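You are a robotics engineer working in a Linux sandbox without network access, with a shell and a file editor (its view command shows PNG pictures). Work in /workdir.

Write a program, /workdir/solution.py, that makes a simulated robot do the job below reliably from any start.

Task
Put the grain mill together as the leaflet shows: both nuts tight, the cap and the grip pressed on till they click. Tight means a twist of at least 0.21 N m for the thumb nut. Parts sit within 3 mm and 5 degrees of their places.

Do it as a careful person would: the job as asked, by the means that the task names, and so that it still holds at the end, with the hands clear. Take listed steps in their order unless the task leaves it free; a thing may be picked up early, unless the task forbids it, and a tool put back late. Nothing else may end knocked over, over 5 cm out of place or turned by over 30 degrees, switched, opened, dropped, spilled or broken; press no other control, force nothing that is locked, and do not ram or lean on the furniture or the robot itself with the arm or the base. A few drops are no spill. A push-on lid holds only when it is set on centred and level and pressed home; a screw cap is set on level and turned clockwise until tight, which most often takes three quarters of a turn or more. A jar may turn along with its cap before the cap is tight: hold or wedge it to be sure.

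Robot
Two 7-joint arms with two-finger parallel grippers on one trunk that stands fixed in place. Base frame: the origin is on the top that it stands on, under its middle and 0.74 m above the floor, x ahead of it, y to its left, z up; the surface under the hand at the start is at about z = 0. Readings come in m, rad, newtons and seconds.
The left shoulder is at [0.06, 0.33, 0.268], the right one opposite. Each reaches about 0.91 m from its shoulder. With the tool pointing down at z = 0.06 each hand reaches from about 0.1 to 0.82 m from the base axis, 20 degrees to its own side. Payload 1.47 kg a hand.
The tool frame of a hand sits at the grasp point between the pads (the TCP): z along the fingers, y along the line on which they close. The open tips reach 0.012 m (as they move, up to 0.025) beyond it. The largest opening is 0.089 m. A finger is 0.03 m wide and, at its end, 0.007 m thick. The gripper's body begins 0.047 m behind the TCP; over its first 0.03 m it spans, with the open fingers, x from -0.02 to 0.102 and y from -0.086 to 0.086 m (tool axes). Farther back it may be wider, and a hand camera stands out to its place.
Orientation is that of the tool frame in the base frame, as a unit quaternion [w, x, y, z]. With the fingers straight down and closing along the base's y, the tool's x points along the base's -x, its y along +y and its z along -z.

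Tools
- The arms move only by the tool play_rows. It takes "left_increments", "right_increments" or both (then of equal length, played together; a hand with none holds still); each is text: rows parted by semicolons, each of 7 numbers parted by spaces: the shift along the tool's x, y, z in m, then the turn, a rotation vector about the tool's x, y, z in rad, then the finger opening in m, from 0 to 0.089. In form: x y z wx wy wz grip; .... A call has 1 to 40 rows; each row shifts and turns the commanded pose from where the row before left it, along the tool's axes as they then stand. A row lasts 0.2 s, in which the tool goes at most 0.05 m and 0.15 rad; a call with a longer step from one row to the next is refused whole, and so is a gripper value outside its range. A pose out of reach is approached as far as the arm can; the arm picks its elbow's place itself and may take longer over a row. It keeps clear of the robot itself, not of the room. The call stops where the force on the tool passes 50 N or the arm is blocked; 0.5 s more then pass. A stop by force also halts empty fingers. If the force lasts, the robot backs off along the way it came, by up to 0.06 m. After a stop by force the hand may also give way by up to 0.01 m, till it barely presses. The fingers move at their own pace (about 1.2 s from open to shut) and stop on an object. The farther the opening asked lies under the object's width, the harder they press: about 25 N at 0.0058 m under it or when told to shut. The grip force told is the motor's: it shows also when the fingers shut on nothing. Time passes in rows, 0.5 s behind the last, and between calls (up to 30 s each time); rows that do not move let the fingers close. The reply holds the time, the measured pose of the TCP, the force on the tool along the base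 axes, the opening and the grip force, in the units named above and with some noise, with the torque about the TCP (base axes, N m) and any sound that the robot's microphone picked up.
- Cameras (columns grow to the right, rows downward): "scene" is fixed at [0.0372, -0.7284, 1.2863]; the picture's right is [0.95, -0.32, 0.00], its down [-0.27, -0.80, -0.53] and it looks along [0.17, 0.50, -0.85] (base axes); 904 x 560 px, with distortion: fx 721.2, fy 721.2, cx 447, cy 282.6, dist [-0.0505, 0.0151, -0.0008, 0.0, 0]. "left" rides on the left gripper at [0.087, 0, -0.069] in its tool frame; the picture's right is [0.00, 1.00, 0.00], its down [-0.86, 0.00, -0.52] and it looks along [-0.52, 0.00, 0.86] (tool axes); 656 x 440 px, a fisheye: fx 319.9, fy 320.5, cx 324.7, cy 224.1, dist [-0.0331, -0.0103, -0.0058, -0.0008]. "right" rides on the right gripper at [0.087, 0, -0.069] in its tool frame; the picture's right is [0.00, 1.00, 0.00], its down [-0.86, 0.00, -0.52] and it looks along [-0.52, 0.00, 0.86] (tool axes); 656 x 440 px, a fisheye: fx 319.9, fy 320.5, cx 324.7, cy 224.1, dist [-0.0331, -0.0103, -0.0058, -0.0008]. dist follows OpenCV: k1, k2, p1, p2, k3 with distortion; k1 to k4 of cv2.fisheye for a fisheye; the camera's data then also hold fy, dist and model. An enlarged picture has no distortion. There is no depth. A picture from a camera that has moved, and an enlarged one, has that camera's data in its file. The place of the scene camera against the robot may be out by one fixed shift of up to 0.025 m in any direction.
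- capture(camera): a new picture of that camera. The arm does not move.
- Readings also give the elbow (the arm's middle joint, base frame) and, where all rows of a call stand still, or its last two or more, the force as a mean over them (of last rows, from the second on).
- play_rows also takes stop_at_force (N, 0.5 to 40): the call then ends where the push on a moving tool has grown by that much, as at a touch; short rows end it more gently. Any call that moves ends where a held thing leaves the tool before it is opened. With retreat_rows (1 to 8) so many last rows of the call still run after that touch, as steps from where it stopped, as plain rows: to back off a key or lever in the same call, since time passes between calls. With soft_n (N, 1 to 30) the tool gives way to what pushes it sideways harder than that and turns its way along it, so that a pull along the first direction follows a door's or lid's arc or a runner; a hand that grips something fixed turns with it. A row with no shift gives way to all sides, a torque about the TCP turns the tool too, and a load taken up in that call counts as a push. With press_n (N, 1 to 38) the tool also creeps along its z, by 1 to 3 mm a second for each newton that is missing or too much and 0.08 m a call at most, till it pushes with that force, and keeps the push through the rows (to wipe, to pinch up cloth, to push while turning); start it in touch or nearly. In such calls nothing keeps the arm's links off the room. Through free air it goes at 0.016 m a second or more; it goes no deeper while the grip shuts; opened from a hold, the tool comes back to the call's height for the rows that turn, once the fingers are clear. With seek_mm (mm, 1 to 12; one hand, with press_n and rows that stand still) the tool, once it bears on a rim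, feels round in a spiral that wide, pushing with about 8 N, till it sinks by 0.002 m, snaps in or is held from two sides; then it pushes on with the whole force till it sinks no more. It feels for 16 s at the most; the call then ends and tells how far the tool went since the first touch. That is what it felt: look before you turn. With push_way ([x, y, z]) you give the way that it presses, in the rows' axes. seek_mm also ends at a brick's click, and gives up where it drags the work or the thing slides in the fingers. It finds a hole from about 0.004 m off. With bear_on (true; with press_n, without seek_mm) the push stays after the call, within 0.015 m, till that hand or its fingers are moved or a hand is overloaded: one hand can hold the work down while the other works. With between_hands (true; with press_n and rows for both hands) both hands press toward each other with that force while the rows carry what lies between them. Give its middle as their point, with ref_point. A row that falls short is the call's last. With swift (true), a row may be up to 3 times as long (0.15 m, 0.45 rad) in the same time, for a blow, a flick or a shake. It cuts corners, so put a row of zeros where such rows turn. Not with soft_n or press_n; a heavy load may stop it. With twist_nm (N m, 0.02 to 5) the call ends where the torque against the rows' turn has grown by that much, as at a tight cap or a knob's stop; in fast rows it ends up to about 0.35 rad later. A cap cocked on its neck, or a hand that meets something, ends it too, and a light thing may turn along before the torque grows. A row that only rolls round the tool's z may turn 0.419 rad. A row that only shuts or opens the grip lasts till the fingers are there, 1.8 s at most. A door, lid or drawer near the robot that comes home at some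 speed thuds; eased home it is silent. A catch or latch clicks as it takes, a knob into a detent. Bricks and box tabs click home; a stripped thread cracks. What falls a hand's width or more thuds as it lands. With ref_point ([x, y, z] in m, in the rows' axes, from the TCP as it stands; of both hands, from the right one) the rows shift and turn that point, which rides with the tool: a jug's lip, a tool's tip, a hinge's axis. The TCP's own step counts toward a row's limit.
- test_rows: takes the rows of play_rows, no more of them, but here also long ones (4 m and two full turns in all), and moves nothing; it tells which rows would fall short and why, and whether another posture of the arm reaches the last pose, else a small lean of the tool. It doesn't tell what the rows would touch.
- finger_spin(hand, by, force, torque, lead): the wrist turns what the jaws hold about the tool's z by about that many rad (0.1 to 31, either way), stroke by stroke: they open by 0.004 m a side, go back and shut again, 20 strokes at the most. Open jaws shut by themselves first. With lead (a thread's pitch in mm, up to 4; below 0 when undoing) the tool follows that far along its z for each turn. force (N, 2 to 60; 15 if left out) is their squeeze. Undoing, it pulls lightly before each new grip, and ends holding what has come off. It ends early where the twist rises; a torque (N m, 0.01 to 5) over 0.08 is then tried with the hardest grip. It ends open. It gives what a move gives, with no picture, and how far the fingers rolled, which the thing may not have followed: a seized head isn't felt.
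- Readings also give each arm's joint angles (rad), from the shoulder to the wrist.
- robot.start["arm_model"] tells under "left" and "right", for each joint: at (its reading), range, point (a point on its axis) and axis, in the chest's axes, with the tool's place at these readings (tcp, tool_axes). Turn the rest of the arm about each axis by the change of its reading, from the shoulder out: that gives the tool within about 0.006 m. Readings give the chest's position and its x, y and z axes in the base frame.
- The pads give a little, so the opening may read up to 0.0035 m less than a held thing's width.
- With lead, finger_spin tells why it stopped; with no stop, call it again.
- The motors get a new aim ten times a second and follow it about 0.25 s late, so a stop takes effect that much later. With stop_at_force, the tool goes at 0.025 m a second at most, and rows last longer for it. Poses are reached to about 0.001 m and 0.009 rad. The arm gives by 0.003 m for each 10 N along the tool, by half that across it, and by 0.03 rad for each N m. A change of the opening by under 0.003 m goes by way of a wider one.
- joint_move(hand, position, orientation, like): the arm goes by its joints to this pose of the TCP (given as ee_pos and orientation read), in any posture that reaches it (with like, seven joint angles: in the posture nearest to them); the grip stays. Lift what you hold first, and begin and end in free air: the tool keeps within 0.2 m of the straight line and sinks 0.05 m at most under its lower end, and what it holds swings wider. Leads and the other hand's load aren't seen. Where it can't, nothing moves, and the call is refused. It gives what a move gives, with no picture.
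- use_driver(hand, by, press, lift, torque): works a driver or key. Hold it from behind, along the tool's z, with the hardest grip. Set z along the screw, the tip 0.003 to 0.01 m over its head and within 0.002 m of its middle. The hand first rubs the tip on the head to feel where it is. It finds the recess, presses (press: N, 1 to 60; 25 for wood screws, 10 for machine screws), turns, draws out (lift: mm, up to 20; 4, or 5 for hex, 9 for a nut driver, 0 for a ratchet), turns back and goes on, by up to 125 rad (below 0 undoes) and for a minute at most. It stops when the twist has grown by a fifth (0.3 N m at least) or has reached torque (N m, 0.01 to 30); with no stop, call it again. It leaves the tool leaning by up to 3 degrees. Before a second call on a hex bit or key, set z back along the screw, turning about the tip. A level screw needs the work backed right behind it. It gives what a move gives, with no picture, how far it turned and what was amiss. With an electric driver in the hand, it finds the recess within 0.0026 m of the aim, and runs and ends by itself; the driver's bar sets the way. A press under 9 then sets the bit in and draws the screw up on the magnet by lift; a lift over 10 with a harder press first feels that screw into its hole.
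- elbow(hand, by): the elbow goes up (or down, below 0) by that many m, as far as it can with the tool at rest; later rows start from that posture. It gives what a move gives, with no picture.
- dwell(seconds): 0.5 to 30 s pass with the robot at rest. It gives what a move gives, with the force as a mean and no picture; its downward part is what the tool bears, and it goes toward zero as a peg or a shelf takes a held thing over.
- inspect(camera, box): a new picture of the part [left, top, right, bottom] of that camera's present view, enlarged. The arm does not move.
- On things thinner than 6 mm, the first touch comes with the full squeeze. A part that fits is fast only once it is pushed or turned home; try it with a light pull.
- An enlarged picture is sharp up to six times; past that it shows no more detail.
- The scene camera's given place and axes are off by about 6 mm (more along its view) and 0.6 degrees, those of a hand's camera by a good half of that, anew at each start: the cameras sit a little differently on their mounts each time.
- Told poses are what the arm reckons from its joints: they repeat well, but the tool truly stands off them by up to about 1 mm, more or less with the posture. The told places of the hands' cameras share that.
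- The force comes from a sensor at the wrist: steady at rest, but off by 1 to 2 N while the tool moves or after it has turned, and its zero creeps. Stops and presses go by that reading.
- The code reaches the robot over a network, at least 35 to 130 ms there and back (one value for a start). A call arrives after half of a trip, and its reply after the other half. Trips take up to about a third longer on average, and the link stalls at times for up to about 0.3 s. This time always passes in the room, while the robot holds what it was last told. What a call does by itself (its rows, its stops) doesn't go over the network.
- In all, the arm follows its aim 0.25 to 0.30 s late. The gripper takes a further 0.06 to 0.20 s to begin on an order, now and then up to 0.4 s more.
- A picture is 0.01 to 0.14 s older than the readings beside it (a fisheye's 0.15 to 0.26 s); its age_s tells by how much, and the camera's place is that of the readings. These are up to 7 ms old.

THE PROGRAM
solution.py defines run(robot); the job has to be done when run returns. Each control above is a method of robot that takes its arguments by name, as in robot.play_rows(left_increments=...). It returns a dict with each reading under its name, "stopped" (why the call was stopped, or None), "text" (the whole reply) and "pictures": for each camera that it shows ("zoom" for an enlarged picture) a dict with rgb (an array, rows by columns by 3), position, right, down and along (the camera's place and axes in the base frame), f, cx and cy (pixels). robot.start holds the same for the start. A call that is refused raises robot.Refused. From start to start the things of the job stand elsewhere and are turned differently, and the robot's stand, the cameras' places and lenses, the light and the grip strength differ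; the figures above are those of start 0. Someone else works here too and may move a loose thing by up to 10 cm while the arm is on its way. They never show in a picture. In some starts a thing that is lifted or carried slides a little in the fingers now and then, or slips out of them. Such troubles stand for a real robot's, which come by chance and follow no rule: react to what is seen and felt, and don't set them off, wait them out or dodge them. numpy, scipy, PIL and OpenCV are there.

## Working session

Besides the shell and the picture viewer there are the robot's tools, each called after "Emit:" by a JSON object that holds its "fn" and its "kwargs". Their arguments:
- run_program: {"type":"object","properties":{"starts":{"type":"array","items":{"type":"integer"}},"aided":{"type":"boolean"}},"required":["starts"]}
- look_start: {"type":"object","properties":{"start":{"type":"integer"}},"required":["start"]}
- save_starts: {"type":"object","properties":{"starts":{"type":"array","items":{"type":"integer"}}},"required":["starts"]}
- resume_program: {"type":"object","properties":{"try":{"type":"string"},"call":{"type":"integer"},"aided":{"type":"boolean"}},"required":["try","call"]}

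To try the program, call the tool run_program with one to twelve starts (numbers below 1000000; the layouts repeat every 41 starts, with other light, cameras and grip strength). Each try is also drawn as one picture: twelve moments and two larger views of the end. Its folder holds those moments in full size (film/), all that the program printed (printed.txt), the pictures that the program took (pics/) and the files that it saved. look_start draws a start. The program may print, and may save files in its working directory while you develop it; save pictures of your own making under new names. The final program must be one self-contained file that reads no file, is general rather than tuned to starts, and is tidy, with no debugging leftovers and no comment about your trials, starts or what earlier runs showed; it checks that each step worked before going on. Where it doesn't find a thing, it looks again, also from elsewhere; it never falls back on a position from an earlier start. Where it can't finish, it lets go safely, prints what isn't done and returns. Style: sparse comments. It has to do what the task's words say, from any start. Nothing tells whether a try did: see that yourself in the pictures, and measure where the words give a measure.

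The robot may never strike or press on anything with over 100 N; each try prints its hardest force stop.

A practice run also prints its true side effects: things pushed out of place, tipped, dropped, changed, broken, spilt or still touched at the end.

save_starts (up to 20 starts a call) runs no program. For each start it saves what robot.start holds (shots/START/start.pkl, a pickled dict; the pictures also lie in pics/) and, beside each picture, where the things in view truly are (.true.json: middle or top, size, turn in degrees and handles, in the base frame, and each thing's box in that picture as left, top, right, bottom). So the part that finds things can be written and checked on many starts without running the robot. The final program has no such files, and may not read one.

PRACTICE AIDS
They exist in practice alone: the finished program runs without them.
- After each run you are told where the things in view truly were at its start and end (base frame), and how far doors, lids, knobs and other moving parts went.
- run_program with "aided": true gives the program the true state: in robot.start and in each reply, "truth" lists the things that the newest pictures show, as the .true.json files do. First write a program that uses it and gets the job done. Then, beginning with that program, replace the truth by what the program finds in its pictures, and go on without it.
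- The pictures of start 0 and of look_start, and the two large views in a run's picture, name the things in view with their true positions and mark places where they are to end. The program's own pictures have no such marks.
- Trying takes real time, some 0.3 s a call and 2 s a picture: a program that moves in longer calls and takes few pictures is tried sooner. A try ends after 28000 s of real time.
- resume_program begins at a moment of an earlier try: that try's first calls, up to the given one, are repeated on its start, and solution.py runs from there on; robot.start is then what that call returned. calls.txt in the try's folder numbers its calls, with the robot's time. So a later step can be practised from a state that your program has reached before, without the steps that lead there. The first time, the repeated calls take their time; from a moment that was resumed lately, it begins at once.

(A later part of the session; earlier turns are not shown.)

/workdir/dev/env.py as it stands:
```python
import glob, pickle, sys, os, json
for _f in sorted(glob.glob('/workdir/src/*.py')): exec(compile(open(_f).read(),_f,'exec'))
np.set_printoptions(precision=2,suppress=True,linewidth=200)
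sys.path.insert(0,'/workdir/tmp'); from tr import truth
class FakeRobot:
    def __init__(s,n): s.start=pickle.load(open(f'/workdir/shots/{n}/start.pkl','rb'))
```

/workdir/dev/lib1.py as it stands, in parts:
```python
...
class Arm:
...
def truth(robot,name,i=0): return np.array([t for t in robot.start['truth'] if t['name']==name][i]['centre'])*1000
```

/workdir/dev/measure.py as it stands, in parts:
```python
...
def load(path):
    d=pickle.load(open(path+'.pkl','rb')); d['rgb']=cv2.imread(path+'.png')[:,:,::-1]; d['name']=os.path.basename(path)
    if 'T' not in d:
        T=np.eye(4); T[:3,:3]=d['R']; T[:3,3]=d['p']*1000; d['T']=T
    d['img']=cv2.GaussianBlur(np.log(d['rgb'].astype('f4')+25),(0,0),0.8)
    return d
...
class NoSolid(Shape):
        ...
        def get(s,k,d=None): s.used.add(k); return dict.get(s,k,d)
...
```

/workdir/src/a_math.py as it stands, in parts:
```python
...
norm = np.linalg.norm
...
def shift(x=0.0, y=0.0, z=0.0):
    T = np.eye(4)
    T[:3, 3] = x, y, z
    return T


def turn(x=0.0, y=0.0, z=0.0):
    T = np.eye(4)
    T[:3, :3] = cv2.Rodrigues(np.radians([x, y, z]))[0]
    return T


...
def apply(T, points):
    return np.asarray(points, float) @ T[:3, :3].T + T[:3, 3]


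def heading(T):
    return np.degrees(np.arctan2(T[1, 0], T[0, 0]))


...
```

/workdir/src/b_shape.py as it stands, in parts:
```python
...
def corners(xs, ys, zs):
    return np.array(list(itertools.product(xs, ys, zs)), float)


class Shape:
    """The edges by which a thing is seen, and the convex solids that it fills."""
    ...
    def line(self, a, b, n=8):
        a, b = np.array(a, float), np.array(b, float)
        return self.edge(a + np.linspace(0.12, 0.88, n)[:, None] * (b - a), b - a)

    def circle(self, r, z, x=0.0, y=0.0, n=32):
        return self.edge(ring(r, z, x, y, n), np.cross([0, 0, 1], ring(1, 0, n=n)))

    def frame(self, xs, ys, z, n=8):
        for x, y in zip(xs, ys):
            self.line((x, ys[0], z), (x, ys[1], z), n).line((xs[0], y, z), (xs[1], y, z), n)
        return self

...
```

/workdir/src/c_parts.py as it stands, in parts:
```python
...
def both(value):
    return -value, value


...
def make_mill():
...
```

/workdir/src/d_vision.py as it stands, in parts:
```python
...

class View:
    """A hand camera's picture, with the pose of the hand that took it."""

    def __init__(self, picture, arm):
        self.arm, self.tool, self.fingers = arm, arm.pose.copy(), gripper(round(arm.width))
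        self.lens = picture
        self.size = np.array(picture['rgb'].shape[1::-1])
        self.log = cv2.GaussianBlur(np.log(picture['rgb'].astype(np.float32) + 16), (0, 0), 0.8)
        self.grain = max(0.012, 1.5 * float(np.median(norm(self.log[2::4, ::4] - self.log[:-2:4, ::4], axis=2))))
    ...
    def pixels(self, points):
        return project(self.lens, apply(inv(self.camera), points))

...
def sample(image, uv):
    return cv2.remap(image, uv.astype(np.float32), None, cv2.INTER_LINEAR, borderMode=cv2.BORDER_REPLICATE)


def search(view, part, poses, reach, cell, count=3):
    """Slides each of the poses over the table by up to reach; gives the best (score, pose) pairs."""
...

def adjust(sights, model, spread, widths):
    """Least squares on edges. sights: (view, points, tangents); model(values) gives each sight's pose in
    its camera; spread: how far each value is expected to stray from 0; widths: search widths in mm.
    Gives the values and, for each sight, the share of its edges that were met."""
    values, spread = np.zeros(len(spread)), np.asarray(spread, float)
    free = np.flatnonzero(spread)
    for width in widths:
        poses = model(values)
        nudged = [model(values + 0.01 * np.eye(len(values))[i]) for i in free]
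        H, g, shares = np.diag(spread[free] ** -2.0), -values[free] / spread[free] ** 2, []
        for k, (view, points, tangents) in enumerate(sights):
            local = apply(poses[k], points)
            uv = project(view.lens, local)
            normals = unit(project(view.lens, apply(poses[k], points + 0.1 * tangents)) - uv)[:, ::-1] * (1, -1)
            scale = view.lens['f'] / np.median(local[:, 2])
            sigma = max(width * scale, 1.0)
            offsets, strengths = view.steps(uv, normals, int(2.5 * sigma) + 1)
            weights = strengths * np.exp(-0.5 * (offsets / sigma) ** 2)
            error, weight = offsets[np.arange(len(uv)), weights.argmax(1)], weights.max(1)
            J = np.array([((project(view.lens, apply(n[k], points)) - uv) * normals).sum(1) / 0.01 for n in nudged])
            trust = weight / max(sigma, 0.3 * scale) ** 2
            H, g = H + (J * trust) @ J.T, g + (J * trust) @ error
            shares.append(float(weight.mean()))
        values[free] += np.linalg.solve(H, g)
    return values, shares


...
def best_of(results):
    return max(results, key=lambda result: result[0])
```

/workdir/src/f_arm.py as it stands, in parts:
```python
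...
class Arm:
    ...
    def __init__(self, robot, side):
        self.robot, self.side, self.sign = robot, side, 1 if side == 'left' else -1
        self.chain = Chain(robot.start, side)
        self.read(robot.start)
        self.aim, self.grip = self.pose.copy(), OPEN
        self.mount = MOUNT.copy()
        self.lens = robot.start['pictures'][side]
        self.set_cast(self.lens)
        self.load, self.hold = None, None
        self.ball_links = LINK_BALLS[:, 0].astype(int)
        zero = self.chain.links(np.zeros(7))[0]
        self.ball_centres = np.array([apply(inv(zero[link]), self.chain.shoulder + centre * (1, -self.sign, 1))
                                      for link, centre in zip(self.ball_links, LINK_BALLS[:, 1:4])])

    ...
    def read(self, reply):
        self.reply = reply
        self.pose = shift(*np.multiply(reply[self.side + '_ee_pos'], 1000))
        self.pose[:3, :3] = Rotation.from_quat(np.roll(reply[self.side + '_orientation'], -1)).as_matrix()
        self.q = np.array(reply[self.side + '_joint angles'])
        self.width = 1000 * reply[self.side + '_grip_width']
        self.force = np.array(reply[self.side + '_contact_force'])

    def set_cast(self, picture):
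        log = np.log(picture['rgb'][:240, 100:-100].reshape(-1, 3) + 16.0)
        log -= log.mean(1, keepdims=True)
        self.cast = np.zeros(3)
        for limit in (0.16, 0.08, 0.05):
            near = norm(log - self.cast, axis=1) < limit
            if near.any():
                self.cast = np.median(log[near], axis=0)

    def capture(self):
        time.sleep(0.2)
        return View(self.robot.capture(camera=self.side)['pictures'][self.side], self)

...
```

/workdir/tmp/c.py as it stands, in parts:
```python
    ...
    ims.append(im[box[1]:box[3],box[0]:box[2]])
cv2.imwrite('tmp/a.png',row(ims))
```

View /workdir/start0/pics/000_scene.png

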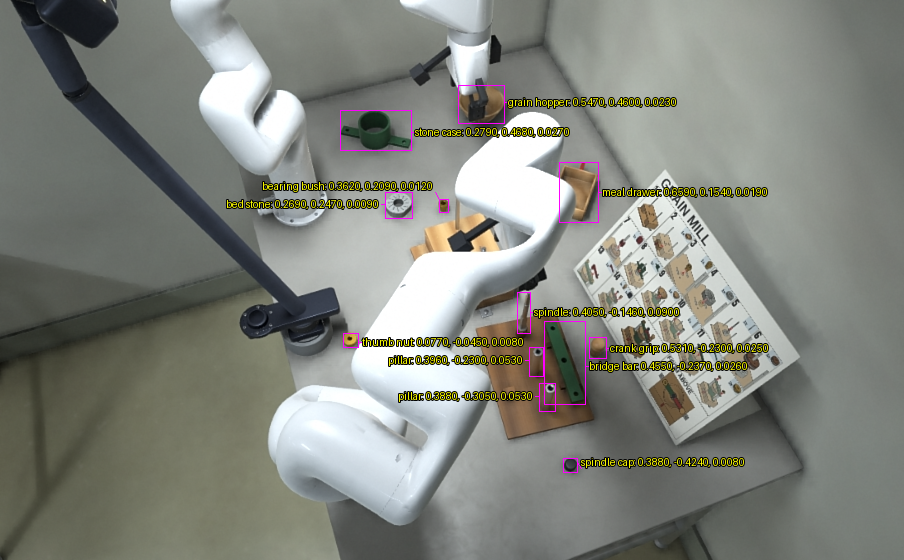

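View /workdir/start0/pics/000_right.png

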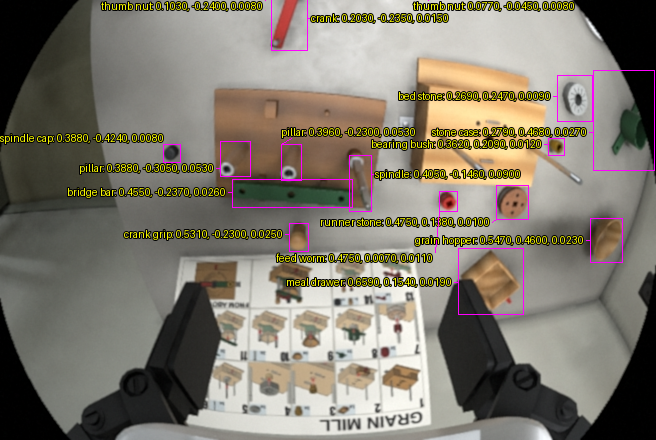

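```bash
cd /workdir && cat tmp/t1.py; cat tmp/ov.py; python -c "
import pickle
s=pickle.load(open('shots/0/start.pkl','rb'))
print(s.keys()); 
for k,v in s['pictures'].items(): print(k,{a:b for a,b in v.items() if a!='rgb'})
print(s['arm_model']['left']['range'])
print(s.get('text','')[:600])
"
```

```text
exec(open('/workdir/dev/env.py').read())
mill=make_mill(); t=time.time(); print(len(gripper(30).cloud),time.time()-t)
for s in range(20):
    rb=FakeRobot(s); o=[]
    for side in('left','right'):
        a=Arm(rb,side); v=View(a.lens,a); t=time.time()
        r=search(v,mill,[shift(300,0)@turn(z=-90)],250,2.5,2); f=fit([v],mill.shape,r[0][1],(9,9,0,0,0,2),3)
        o.append(f"{r[0][0]:.2f} {r[1][0]:.2f} {f[0]:.2f} {f[1][:2,3]} {heading(f[1]):.1f} {time.time()-t:.2f}")
    print(s,*o)
import pickle, numpy as np, cv2, json
ims=[]
for s in range(20):
    d=pickle.load(open(f'shots/{s}/start.pkl','rb'))
    im=d['pictures']['scene']['rgb'][:,:,::-1].copy()
    cv2.putText(im,str(s),(10,40),0,1.3,(0,255,255),2)
    ims.append(im)
    print(s,d['left_ee_pos'],d['right_ee_pos'],d['chest position'],d['pictures']['scene']['position'],d['pictures']['scene']['rgb'].shape,d['pictures']['left']['rgb'].shape,d['pictures']['left']['f'],d['pictures']['scene']['f'])
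for k in range(2):
    cv2.imwrite(f'tmp/ov{k}.png',np.vstack([np.hstack([cv2.resize(ims[k*6+r*2+c+1],(904,560)) for c in range(2)]) for r in range(3)]))
print(d.keys()); print({k:v for k,v in d['pictures']['left'].items() if k!='rgb'})
dict_keys(['stopped', 'text', 'clock', 'left_ee_pos', 'left_orientation', 'left_contact_force', 'left_ft_torque', 'left_grip_width', 'left_gripper_force', 'left_joint angles', 'left_elbow', 'right_ee_pos', 'right_orientation', 'right_contact_force', 'right_ft_torque', 'right_grip_width', 'right_gripper_force', 'right_joint angles', 'right_elbow', 'chest position', 'chest axes', 'pictures', 'arm_model'])
scene {'position': array([ 0.0372, -0.7284,  1.2863]), 'right': array([ 0.9477, -0.3191,  0.    ]), 'down': array([-0.2703, -0.8026, -0.5318]), 'along': array([ 0.1697,  0.504 , -0.8469]), 'f': 721.2, 'cx': 447.0, 'cy': 282.6, 'fy': 721.2, 'dist': array([-0.0505,  0.0151, -0.0008,  0.    ,  0.    ]), 'model': 'radial', 'age_s': 0.08}
right {'position': array([ 0.2559, -0.1872,  0.4417]), 'right': array([ 9.e-04,  1.e+00, -7.e-04]), 'down': array([ 8.551e-01, -4.000e-04,  5.185e-01]), 'along': array([ 0.5185, -0.001 , -0.8551]), 'f': 319.9, 'cx': 324.7, 'cy': 224.1, 'fy': 320.5, 'dist': array([-0.0331, -0.0103, -0.0058, -0.0008]), 'model': 'fisheye', 'age_s': 0.19}
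left {'position': array([0.3247, 0.2106, 0.3948]), 'right': array([ 0.0015,  1.    , -0.001 ]), 'down': array([ 8.550e-01, -7.000e-04,  5.185e-01]), 'along': array([ 0.5185, -0.0016, -0.855 ]), 'f': 319.9, 'cx': 324.7, 'cy': 224.1, 'fy': 320.5, 'dist': array([-0.0331, -0.0103, -0.0058, -0.0008]), 'model': 'fisheye', 'age_s': 0.245}
[[-3.05433, 3.05433], [-2.02458, 2.05949], [-3.05433, 3.05433], [-0.05236, 3.15905], [-3.05433, 3.05433], [-1.65806, 3.10669], [-3.05433, 3.05433]]
clock: 0.0
left_ee_pos: [0.4118, 0.211, 0.3254]
left_orientation: [0.0, 0.0, 1.0, 0.0]
left_contact_force: [0.0, 0.0, 0.0]
left_ft_torque: [0.0, 0.0, 0.0]
left_grip_width: 0.0889
left_gripper_force: 0.0
left_joint angles: [0.654, -0.38, -0.269, 2.124, -0.101, 1.388, -2.719]
left_elbow: [0.0189, 0.379, 0.559]
right_ee_pos: [0.3441, -0.1874, 0.3733]
right_orientation: [0.0, 0.0, 1.0, 0.0]
right_contact_force: [0.0, 0.0, 0.0]
right_ft_torque: [0.0, 0.0, 0.0]
right_grip_width: 0.0889
right_gripper_force: 0.1
right_joint angles: [1.103, -0.602, -0.431, 2.105, -0.239, 1.595, -2.407]
right_elbow: [0.
```

```bash
cd /workdir && cat > tmp/t2.py <<'E'
exec(open('/workdir/dev/env.py').read())
mill=make_mill(); M={}; ims=[]
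for s in range(20):
    rb=FakeRobot(s)
    a=Arm(rb,'left'); v=View(a.lens,a)
    r=search(v,mill,[shift(300,0)@turn(z=-90)],250,2.5,2); f=fit([v],mill.shape,r[0][1],(9,9,0,0,0,2),3)
    M[s]=f[1]; mx,my=f[1][:2,3]
    T=truth(s); c=np.array([t['centre'] for t in T])*1000
    print(s,f[1][:2,3],round(heading(f[1]),1),'rel parts x',c[:,0].min()-mx,c[:,0].max()-mx,'y',c[:,1].min()-my,c[:,1].max()-my, 'casts',a.cast,Arm(rb,'right').cast)
    p=rb.start['pictures']['scene']
    # rectify to table plane about the mill
    xs=mx+np.arange(650,-450,-2.5); ys=my+np.arange(800,-800,-2.5)
    W=np.stack(np.broadcast_arrays(xs[:,None],ys[None],0.),-1)/1000-p['position']
    L=W@np.array([p['right'],p['down'],p['along']]).T
    uv,_=cv2.projectPoints(L.reshape(-1,3),np.zeros(3),np.zeros(3),np.array([[p['f'],0,p['cx']],[0,p['fy'],p['cy']],[0,0,1]]),p['dist'])
    im=cv2.remap(p['rgb'][:,:,::-1].copy(),uv.reshape(len(xs),len(ys),2).astype(np.float32),None,cv2.INTER_LINEAR)
    P=lambda x,y:(int((800-y)/2.5),int((650-x)/2.5))
    cv2.line(im,P(430,800),P(430,-800),(0,0,255)); cv2.line(im,P(650,600),P(-450,600),(0,0,255)); cv2.line(im,P(210,-50),P(210,-410),(0,0,255)); cv2.line(im,P(650,-600),P(-450,-600),(0,0,255))
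    cv2.putText(im,str(s),(10,30),0,1,(0,255,255),2); ims.append(im)
pickle.dump(M,open('tmp/mills.pkl','wb'))
cv2.imwrite('tmp/a.png',np.vstack([np.hstack(ims[i:i+3]) for i in (0,3,6)]))
cv2.imwrite('tmp/b.png',np.vstack([np.hstack(ims[i:i+3]) for i in (9,12,15)]))
E
python tmp/t2.py
```

```text
0 [354.25  31.13] -90.3 rel parts x -277.24573503728885 304.75426496271115 y -455.1295286233971 436.8704713766029 casts [-0.    0.01 -0.  ] [ 0.01  0.01 -0.02]
1 [253.87  35.52] -90.0 rel parts x -168.868500911736 285.13149908826404 y -387.5159130894998 421.4840869105002 casts [-0.05 -0.    0.05] [-0.02 -0.01  0.03]
2 [ 360.29 -114.06] -89.3 rel parts x -201.2934765471436 245.7065234528564 y -454.9363501257055 435.0636498742945 casts [ 0. -0.  0.] [-0.   -0.01  0.01]
3 [208.91  84.98] -90.8 rel parts x -253.909458925045 290.090541074955 y -378.9839829943335 367.0160170056665 casts [ 0.01  0.01 -0.02] [ 0.03  0.01 -0.04]
4 [359.89  40.74] -89.8 rel parts x -221.89003988161272 296.1099601183873 y -386.7426520290776 359.2573479709224 casts [ 0.06  0.   -0.06] [ 0.04  0.01 -0.06]
5 [362.92 -70.82] -90.2 rel parts x -226.9213104467559 253.0786895532441 y -444.1845608098767 356.8154391901233 casts [-0.05  0.02  0.03] [-0.1   0.02  0.08]
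6 [255.43 -71.83] -89.7 rel parts x -199.43360595946993 265.5663940405301 y -383.16640221304334 391.83359778695666 casts [ 0.01  0.01 -0.02] [ 0.01  0.01 -0.02]
7 [312.88  88.35] -89.9 rel parts x -207.87549645127382 251.12450354872618 y -458.34953674876135 371.65046325123865 casts [ 0.04  0.01 -0.05] [ 0.02  0.01 -0.03]
8 [355.37  32.89] -90.1 rel parts x -274.37215555562517 322.62784444437483 y -490.88704127660185 428.11295872339815 casts [ 0.01  0.   -0.01] [ 0.    0.   -0.01]
9 [299.74 -21.99] -89.8 rel parts x -181.743576378059 245.256423621941 y -410.01081708576675 422.98918291423325 casts [-0.01  0.    0.01] [ 0.03  0.02 -0.05]
10 [ 310.59 -112.79] -90.3 rel parts x -251.58576910464853 290.41423089535147 y -386.2090313355003 394.7909686644997 casts [ 0.03 -0.   -0.02] [ 0.01  0.   -0.01]
11 [ 306.57 -114.09] -90.1 rel parts x -267.5687975924852 234.43120240751477 y -401.9115357581493 475.0884642418507 casts [ 0.01  0.01 -0.02] [ 0.01  0.02 -0.02]
12 [257.83 -70.01] -89.9 rel parts x -204.8349080545754 266.1650919454246 y -454.9867052257283 445.0132947742717 casts [ 0.02 -0.   -0.01] [ 0.02 -0.   -0.01]
13 [305.51 -65.67] -90.0 rel parts x -174.50885872415137 286.49114127584863 y -454.3257271649649 399.6742728350351 casts [ 0.01 -0.   -0.01] [-0.01  0.    0.01]
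14 [357.91  -8.42] -89.7 rel parts x -180.90502790804481 240.09497209195519 y -435.5824945698719 397.4175054301281 casts [-0.02  0.    0.02] [-0.03 -0.01  0.04]
15 [305.46  82.64] -89.7 rel parts x -203.4620914924041 294.5379085075959 y -474.6432641154135 453.3567358845865 casts [ 0.05  0.01 -0.06] [ 0.01  0.01 -0.03]
16 [361.96  31.69] -90.1 rel parts x -182.96376493572785 213.03623506427215 y -392.6879157958825 441.3120842041175 casts [-0.04 -0.    0.04] [-0.04  0.    0.04]
17 [353.87  38.14] -90.0 rel parts x -198.86573877366595 180.13426122633405 y -384.1439373020531 420.8560626979469 casts [ 0.01  0.01 -0.02] [ 0.    0.01 -0.01]
18 [356.47 136.53] -90.0 rel parts x -254.46721075667392 214.53278924332608 y -364.52770412791017 441.47229587208983 casts [ 0.    0.01 -0.01] [ 0.01  0.01 -0.02]
19 [ 309.27 -114.75] -89.7 rel parts x -275.2694397870647 200.7305602129353 y -392.25312274871794 389.74687725128206 casts [ 0.04  0.01 -0.05] [ 0.06  0.   -0.07]
```

View /workdir/tmp/a.png

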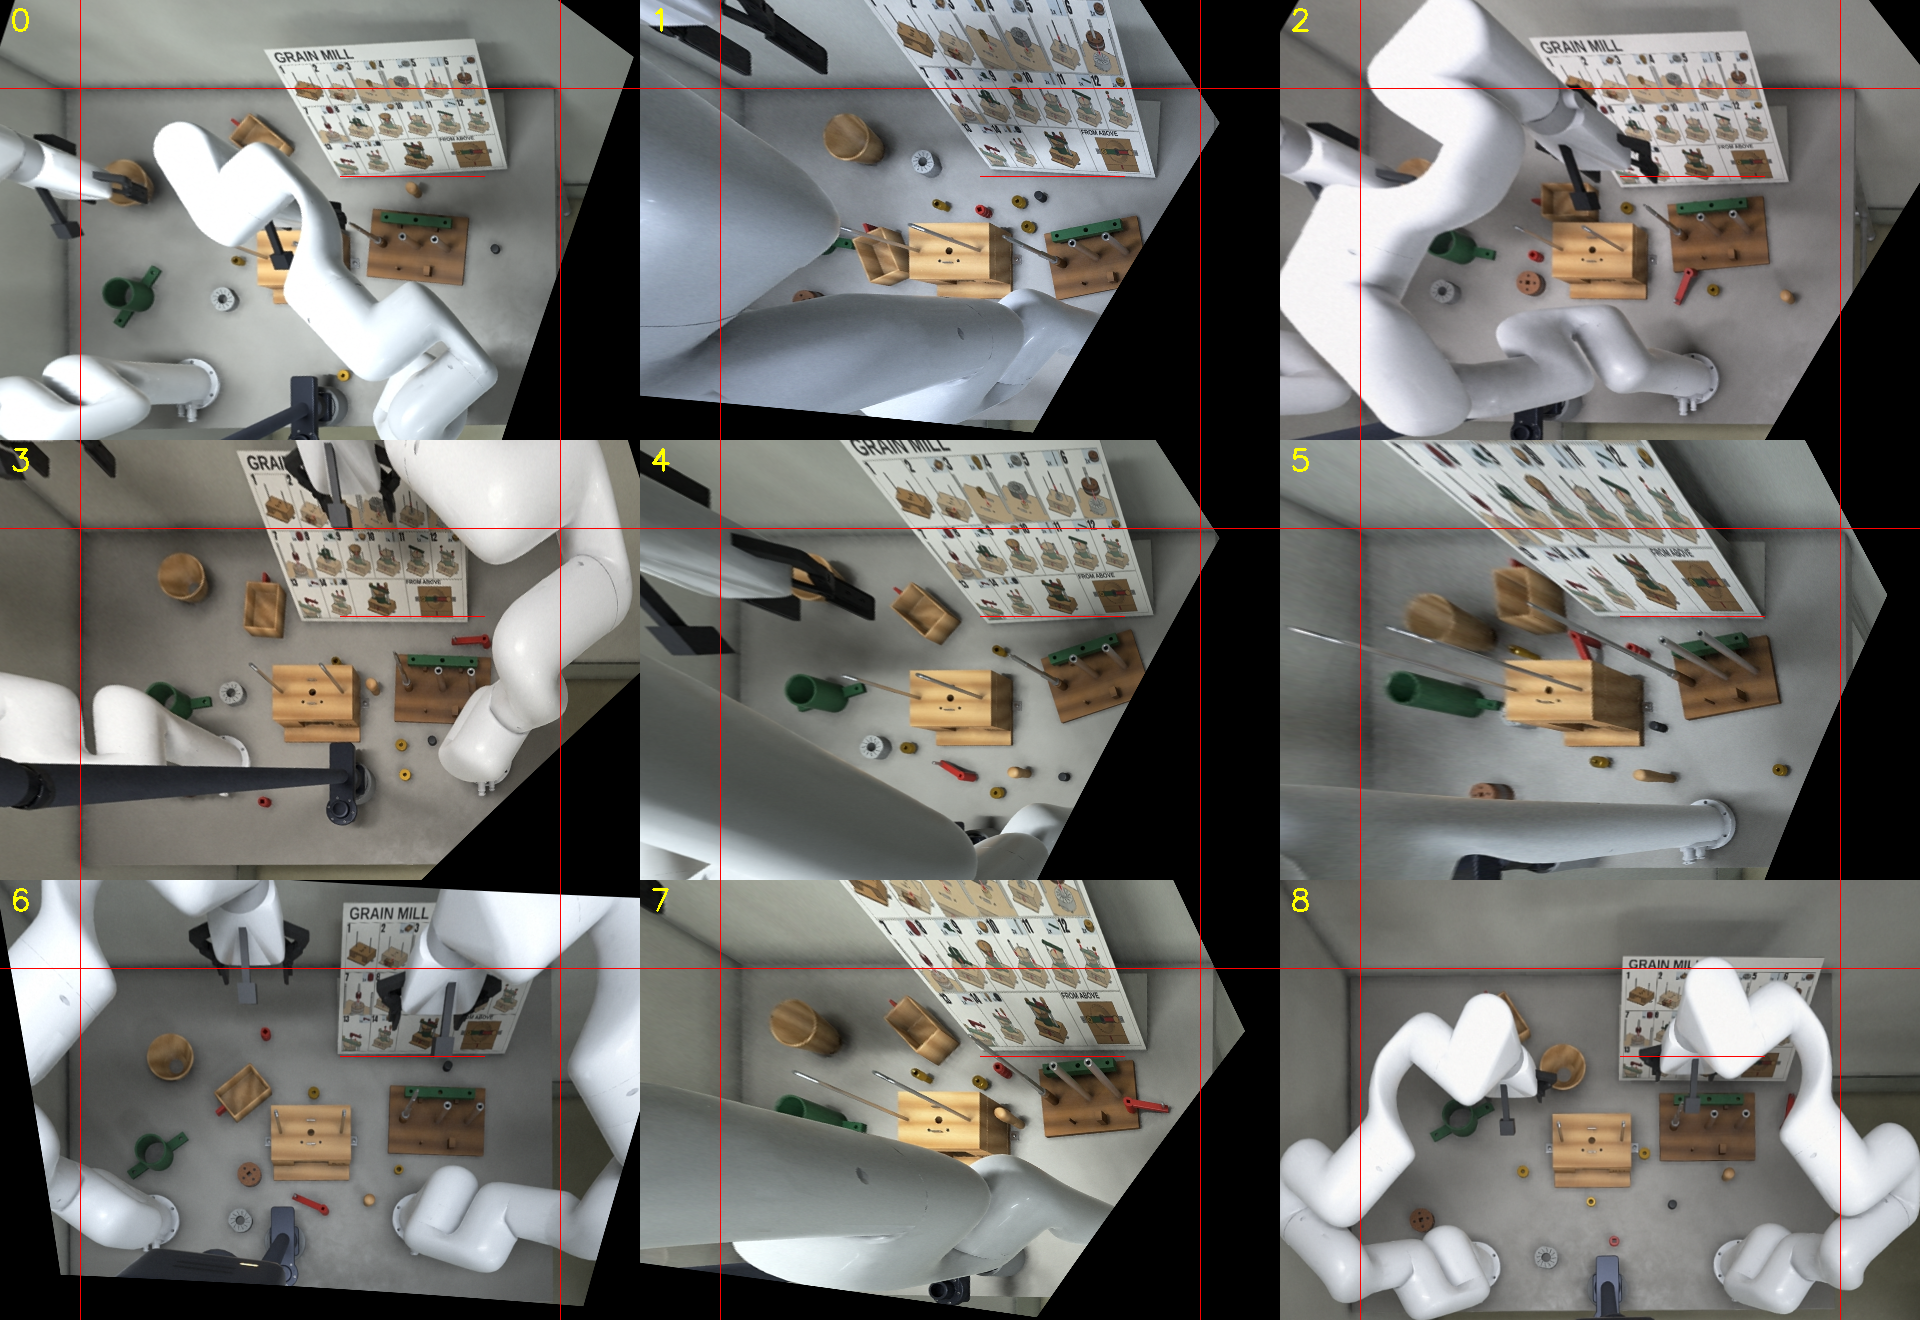

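```bash
cd /workdir && cat > tmp/t3.py <<'E'
exec(open('/workdir/dev/env.py').read())
M=pickle.load(open('tmp/mills.pkl','rb'))
def contrast(views, bright, dark, offsets):
    total=0
    for view in views:
        a,b=(sample(view.log, view.pixels(offsets[:,None]+p)).min(2) for p in (bright,dark))
        total=total+np.tanh(4*(a-b)).mean(1)
    return total.max()/len(views), offsets[total.argmax()]
def border(half,grow,slope,L=297):
    t=np.linspace(0.05,0.95,16)
    p=np.vstack([np.c_[0*t-grow,(2*t-1)*half,0*t],np.c_[t*L,0*t+half+grow,0*t],np.c_[t*L,0*t-half-grow,0*t]])
    return apply(shift(z=3)@turn(y=-slope),p)
s=0; rb=FakeRobot(s); V=[View(a.lens,a) for a in (Arm(rb,'left'),Arm(rb,'right'))]
off=M[s][:3,3]+corners(np.arange(180,240,3),np.arange(-300,-200,3),(0,))
for slope in (35,40,45,50,55):
    print(slope,[ (round(contrast(V,border(h,-4,slope),border(h,5,slope),off)[0],2)) for h in (200,205,210,215,220)])
ims=[]
for s in range(20):
    rb=FakeRobot(s); V=[View(a.lens,a) for a in (Arm(rb,'left'),Arm(rb,'right'))]; m=M[s][:3,3]; t=time.time()
    sc,o=contrast(V,border(210,-4,45),border(210,6,45),m+corners(np.arange(100,270,4),np.arange(-400,100,4),(0,)))
    line=corners(np.arange(-100,400,20),(0,),(0,))
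    sw,w=contrast(V[:1],np.vstack([line+(0,25,0),line-(0,25,0)]),np.vstack([line,line]),m+corners((0,),np.arange(480,720,4),(0,)))
    print(s,round(sc,2),o-m,round(sw,2),w-m,w[1].round(),round(time.time()-t,2))
    v=V[0]; im=v.lens['rgb'][:,:,::-1].copy()
    for p in v.pixels(np.vstack([border(210,0,45)+o,line+w])): cv2.circle(im,tuple(p.astype(int).tolist()),1,(0,0,255),-1)
    ims.append(cv2.resize(im,(492,330)))
cv2.imwrite('tmp/a.png',np.vstack([np.hstack(ims[i:i+4]) for i in (0,4,8,12)]))
E
python tmp/t3.py
```

```text
35 [np.float32(0.26), np.float32(0.23), np.float32(0.22), np.float32(0.24), np.float32(0.23)]
40 [np.float32(0.25), np.float32(0.24), np.float32(0.23), np.float32(0.21), np.float32(0.21)]
45 [np.float32(0.25), np.float32(0.24), np.float32(0.22), np.float32(0.23), np.float32(0.23)]
50 [np.float32(0.25), np.float32(0.25), np.float32(0.22), np.float32(0.22), np.float32(0.22)]
55 [np.float32(0.3), np.float32(0.29), np.float32(0.29), np.float32(0.28), np.float32(0.22)]
0 0.26 [ 128. -252.    0.] 0.85 [  0. 612.   0.] 643.0 0.19
1 0.24 [220. -28.   0.] 0.88 [  0. 612.   0.] 648.0 0.2
2 0.41 [ 192. -244.    0.] 0.8 [  0. 604.   0.] 490.0 0.18
3 0.34 [ 204. -168.    0.] 0.87 [  0. 604.   0.] 689.0 0.18
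4 0.32 [ 220. -380.    0.] 0.87 [  0. 612.   0.] 653.0 0.17
5 0.26 [ 224. -240.    0.] 0.86 [  0. 604.   0.] 533.0 0.17
6 0.37 [ 220. -292.    0.] 0.83 [  0. 612.   0.] 540.0 0.17
7 0.38 [ 208. -240.    0.] 0.88 [  0. 604.   0.] 692.0 0.18
8 0.34 [ 172. -320.    0.] 0.82 [  0. 604.   0.] 637.0 0.18
9 0.32 [ 156. -300.    0.] 0.87 [  0. 620.   0.] 598.0 0.18
10 0.44 [ 224. -264.    0.] 0.7 [  0. 620.   0.] 507.0 0.16
11 0.53 [ 216. -228.    0.] 0.79 [  0. 608.   0.] 494.0 0.17
12 0.41 [ 212. -264.    0.] 0.77 [  0. 612.   0.] 542.0 0.18
13 0.36 [ 144. -324.    0.] 0.62 [  0. 620.   0.] 554.0 0.17
14 0.36 [ 224. -140.    0.] 0.84 [  0. 608.   0.] 600.0 0.18
15 0.41 [ 208. -196.    0.] 0.82 [  0. 608.   0.] 691.0 0.18
16 0.51 [ 208. -196.    0.] 0.84 [  0. 604.   0.] 636.0 0.17
17 0.28 [ 224. -144.    0.] 0.78 [  0. 612.   0.] 650.0 0.18
18 0.39 [ 220. -292.    0.] 0.85 [  0. 608.   0.] 745.0 0.19
19 0.37 [ 216. -252.    0.] 0.83 [  0. 620.   0.] 505.0 0.2
```

View /workdir/tmp/a.png

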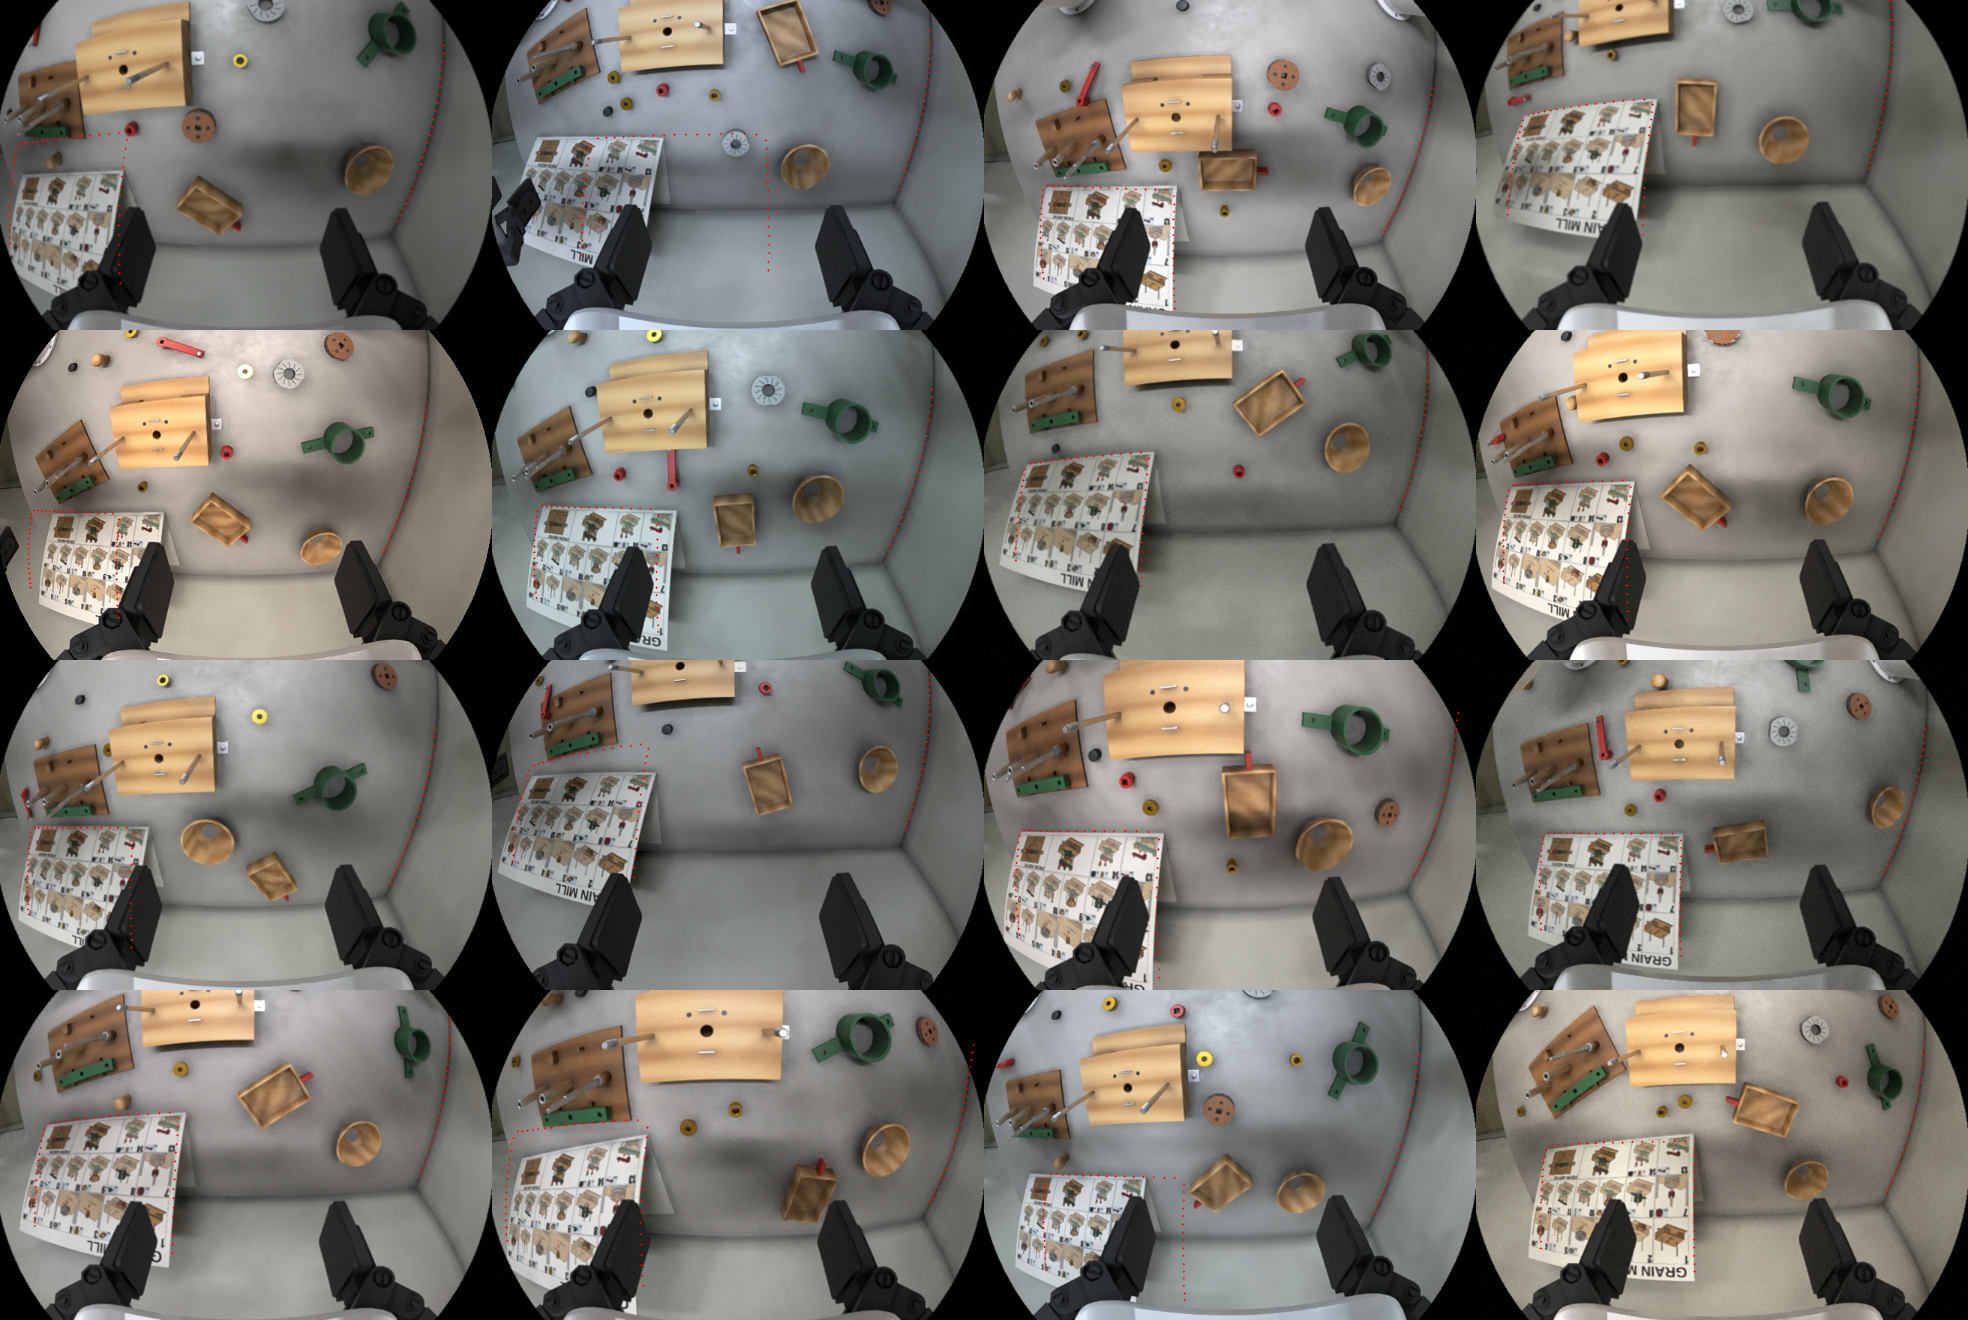

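```bash
cd /workdir && cat > tmp/t4.py <<'E'
exec(open('/workdir/dev/env.py').read())
M=pickle.load(open('tmp/mills.pkl','rb'))
ims=[]
for s in (3,6,9,12):
    rb=FakeRobot(s); V=[View(a.lens,a) for a in (Arm(rb,'left'),Arm(rb,'right'))]; m=M[s][:3,3]
    row=[]
    for slope in (50,57):
      for v in V:
        g=np.stack(np.broadcast_arrays(np.arange(400,-50,-1.5)[:,None],np.arange(300,-300,-1.5)[None],0.),-1)
        W=apply(shift(*(m+(215,-240,0)))@turn(y=-slope),g)
        row.append(sample(v.lens['rgb'][:,:,::-1].copy(),v.pixels(W)))
    ims.append(np.hstack(row))
cv2.imwrite('tmp/a.png',np.vstack(ims))
E
python tmp/t4.py
```

```text
(no output)
```

View /workdir/tmp/a.png

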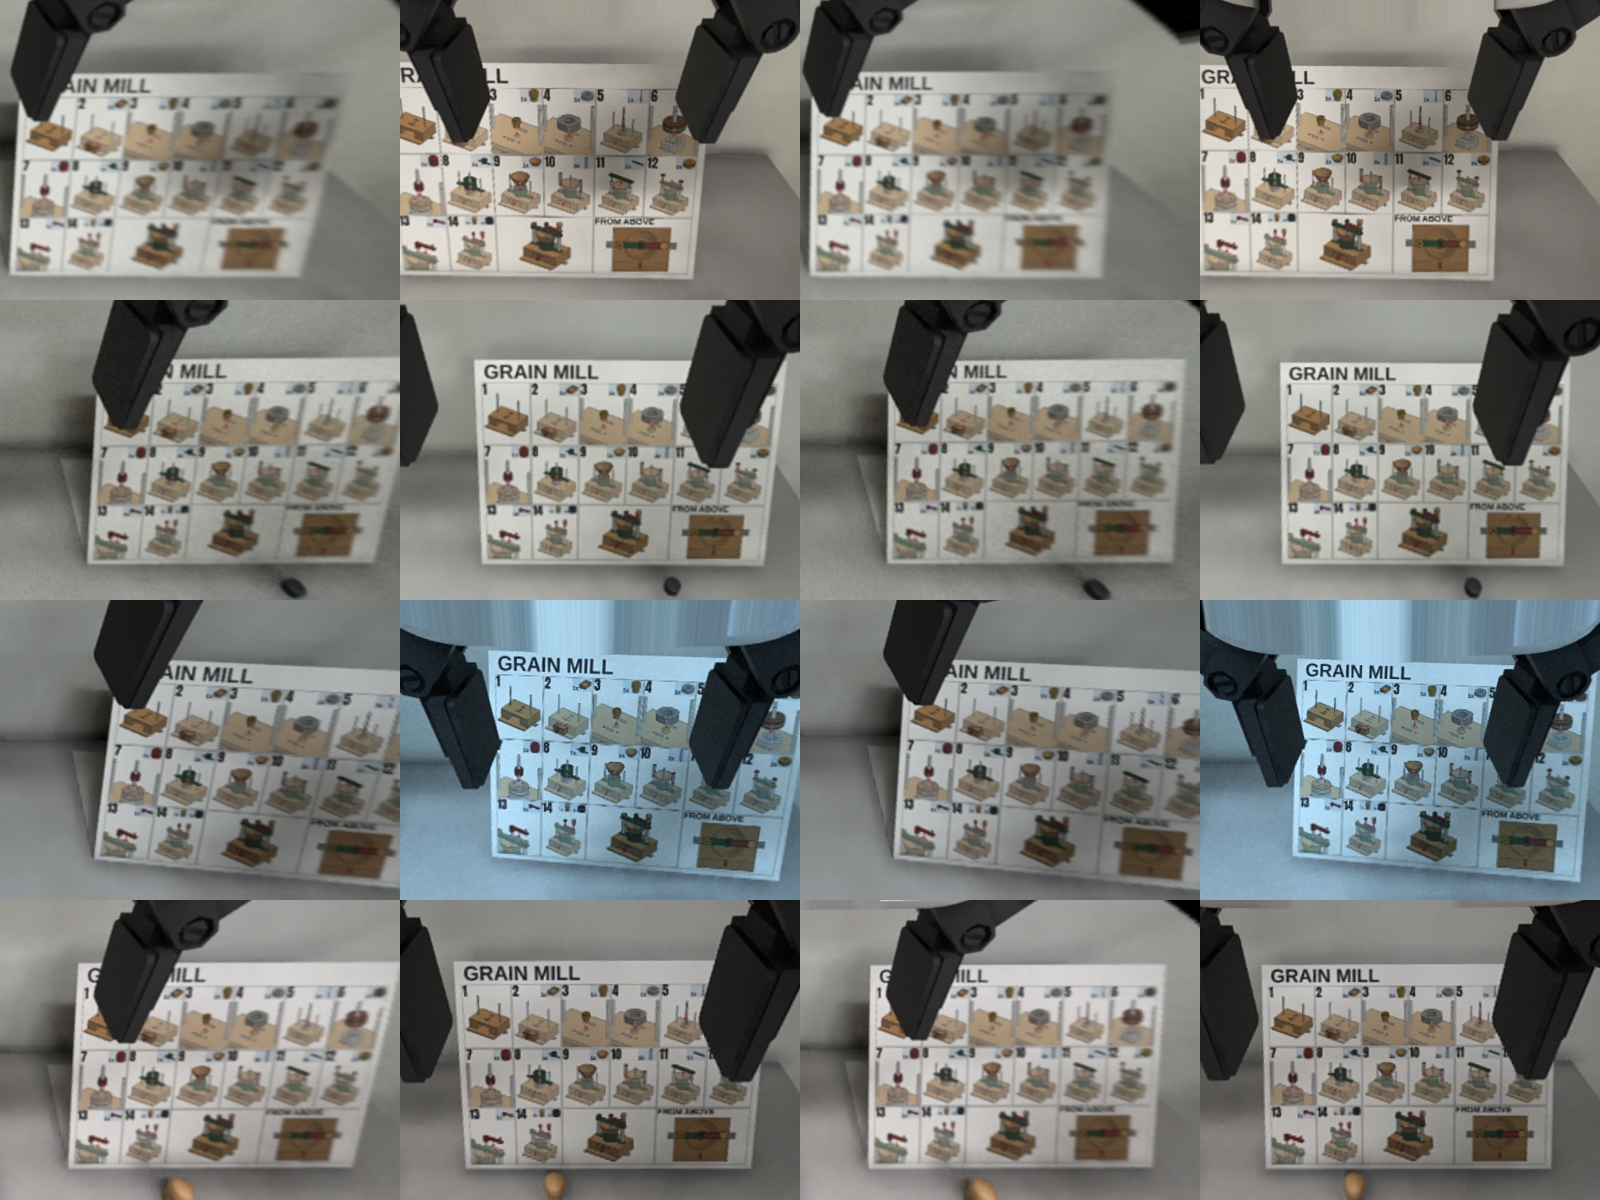

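```bash
cd /workdir && python - <<'E'
import re
p='src/f_arm.py'; s=open(p).read()
a=s.index('    def set_cast'); b=s.index('    def capture')
s=s[:a]+s[b:]
s=s.replace("        self.set_cast(self.lens)\n","        self.cast = colour_cast(self.lens['rgb'])\n")
open(p,'w').write(s)
p='src/d_vision.py'; s=open(p).read()
s=s.replace('''class View:''','''def colour_cast(rgb):
    """The camera's tint, taken from the grey table and walls."""
    log = np.log(rgb[:300:2, 80:-80:2].reshape(-1, 3) + 16.0)
    log -= log.mean(1, keepdims=True)
    cast = np.median(log, axis=0)
    for share in (70, 55, 40):
        away = norm(log - cast, axis=1)
        cast = np.median(log[away <= np.percentile(away, share)], axis=0)
    return cast


class View:''')
s=s.replace('''def adjust(''','''def contrast(views, bright, dark, offsets):
    """The offset at which the bright points stand out most against the dark ones, with its score."""
    score = 0
    for view in views:
        a, b = (sample(view.log, view.pixels(offsets[:, None] + p)) - view.arm.cast for p in (bright, dark))
        score = score + np.tanh(4 * (a.min(2) - b.min(2))).mean(1) / len(views)
    return score.max(), offsets[score.argmax()]


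def adjust(''')
open(p,'w').write(s)
E
cat > tmp/t3.py <<'E'
exec(open('/workdir/dev/env.py').read())
M=pickle.load(open('tmp/mills.pkl','rb'))
def border(grow,slope=59):
    return apply(turn(y=-slope),Shape().frame((-grow,305+grow),both(214+grow),0,12).points)
ims=[]
for s in range(20):
    rb=FakeRobot(s); V=[View(a.lens,a) for a in (Arm(rb,'left'),Arm(rb,'right'))]; m=M[s][:3,3]; t=time.time()
    off=m+corners(np.arange(120,280,5),np.arange(-400,-50,5),(0,))
    sc,o,yaw=best_of([(*contrast(V,*(apply(turn(z=yaw),border(g)) for g in (-4,7)),off),yaw) for yaw in np.arange(-12,12.1,3)])
    line=corners((0,),np.arange(50,550,25),(0,))
    sw,w=contrast(V[:1],np.vstack([line+(25,0,0),line-(25,0,0)]),np.vstack([line,line]),m+corners(np.arange(330,600,4),(0,),(0,)))
    print(s,round(sc,2),o-m,yaw,round(sw,2),w-m,round(time.time()-t,2),V[0].arm.cast,V[1].arm.cast)
    v=V[1]; im=v.lens['rgb'][:,:,::-1].copy()
    for p in v.pixels(np.vstack([apply(turn(z=yaw),border(0))+o,line+w])): cv2.circle(im,tuple(p.astype(int).tolist()),2,(0,0,255),-1)
    ims.append(cv2.resize(im,(394,264)))
cv2.imwrite('tmp/a.png',np.vstack([np.hstack(ims[i:i+5]) for i in (0,5,10,15)]))
E
python tmp/t3.py
```

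```text
0 0.48 [ 225. -295.    0.] 3.0 0.4 [438.   0.   0.] 0.93 [-0.    0.01 -0.  ] [ 0.02  0.01 -0.02]
1 0.53 [ 220. -260.    0.] -3.0 0.57 [430.   0.   0.] 0.87 [-0.05 -0.    0.05] [-0.02 -0.01  0.03]
2 0.64 [ 190. -240.    0.] 3.0 0.36 [430.   0.   0.] 0.78 [ 0. -0.  0.] [-0.   -0.01  0.01]
3 0.64 [ 200. -160.    0.] 0.0 0.8 [426.   0.   0.] 0.57 [ 0.01  0.01 -0.02] [ 0.03  0.01 -0.04]
4 0.59 [ 220. -255.    0.] 3.0 0.5 [442.   0.   0.] 0.58 [ 0.06  0.   -0.06] [ 0.04  0.02 -0.06]
5 0.48 [ 210. -195.    0.] 0.0 0.47 [434.   0.   0.] 0.58 [-0.05  0.02  0.03] [-0.1   0.02  0.08]
6 0.64 [ 220. -280.    0.] 0.0 0.71 [434.   0.   0.] 0.56 [ 0.01  0.01 -0.02] [ 0.01  0.01 -0.02]
7 0.45 [ 215. -240.    0.] 0.0 0.56 [434.   0.   0.] 0.57 [ 0.04  0.01 -0.05] [ 0.02  0.01 -0.03]
8 0.41 [ 170. -285.    0.] 0.0 0.43 [438.   0.   0.] 0.59 [ 0.01  0.   -0.01] [ 0.    0.   -0.01]
9 0.46 [ 215. -295.    0.] -3.0 0.69 [442.   0.   0.] 0.61 [-0.01  0.    0.01] [-0.17  0.03  0.14]
10 0.48 [ 225. -260.    0.] 0.0 0.48 [446.   0.   0.] 0.6 [ 0.03 -0.   -0.02] [ 0.01  0.   -0.01]
11 0.62 [ 220. -225.    0.] 0.0 0.48 [438.   0.   0.] 0.59 [ 0.01  0.01 -0.02] [ 0.01  0.02 -0.02]
12 0.77 [ 215. -255.    0.] 0.0 0.58 [434.   0.   0.] 0.71 [ 0.02 -0.   -0.01] [ 0.02  0.   -0.01]
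13 0.51 [ 200. -330.    0.] 6.0 0.48 [446.   0.   0.] 0.62 [ 0.01  0.   -0.01] [-0.01  0.    0.01]
14 0.36 [ 230. -235.    0.] 0.0 0.42 [434.   0.   0.] 0.57 [-0.02  0.    0.02] [-0.03 -0.01  0.04]
15 0.38 [ 205. -205.    0.] 6.0 0.47 [434.   0.   0.] 0.65 [ 0.05  0.01 -0.06] [ 0.01  0.01 -0.03]
16 0.64 [ 210. -195.    0.] 0.0 0.47 [442.   0.   0.] 0.59 [-0.03 -0.    0.04] [-0.04  0.    0.04]
17 0.36 [ 230. -265.    0.] 3.0 0.38 [438.   0.   0.] 0.61 [ 0.01  0.01 -0.02] [ 0.    0.01 -0.01]
18 0.51 [ 225. -300.    0.] 0.0 0.38 [438.   0.   0.] 0.76 [ 0.01  0.01 -0.01] [ 0.01  0.01 -0.02]
19 0.56 [ 220. -250.    0.] 0.0 0.55 [450.   0.   0.] 0.73 [ 0.04  0.01 -0.05] [ 0.06  0.   -0.07]
```

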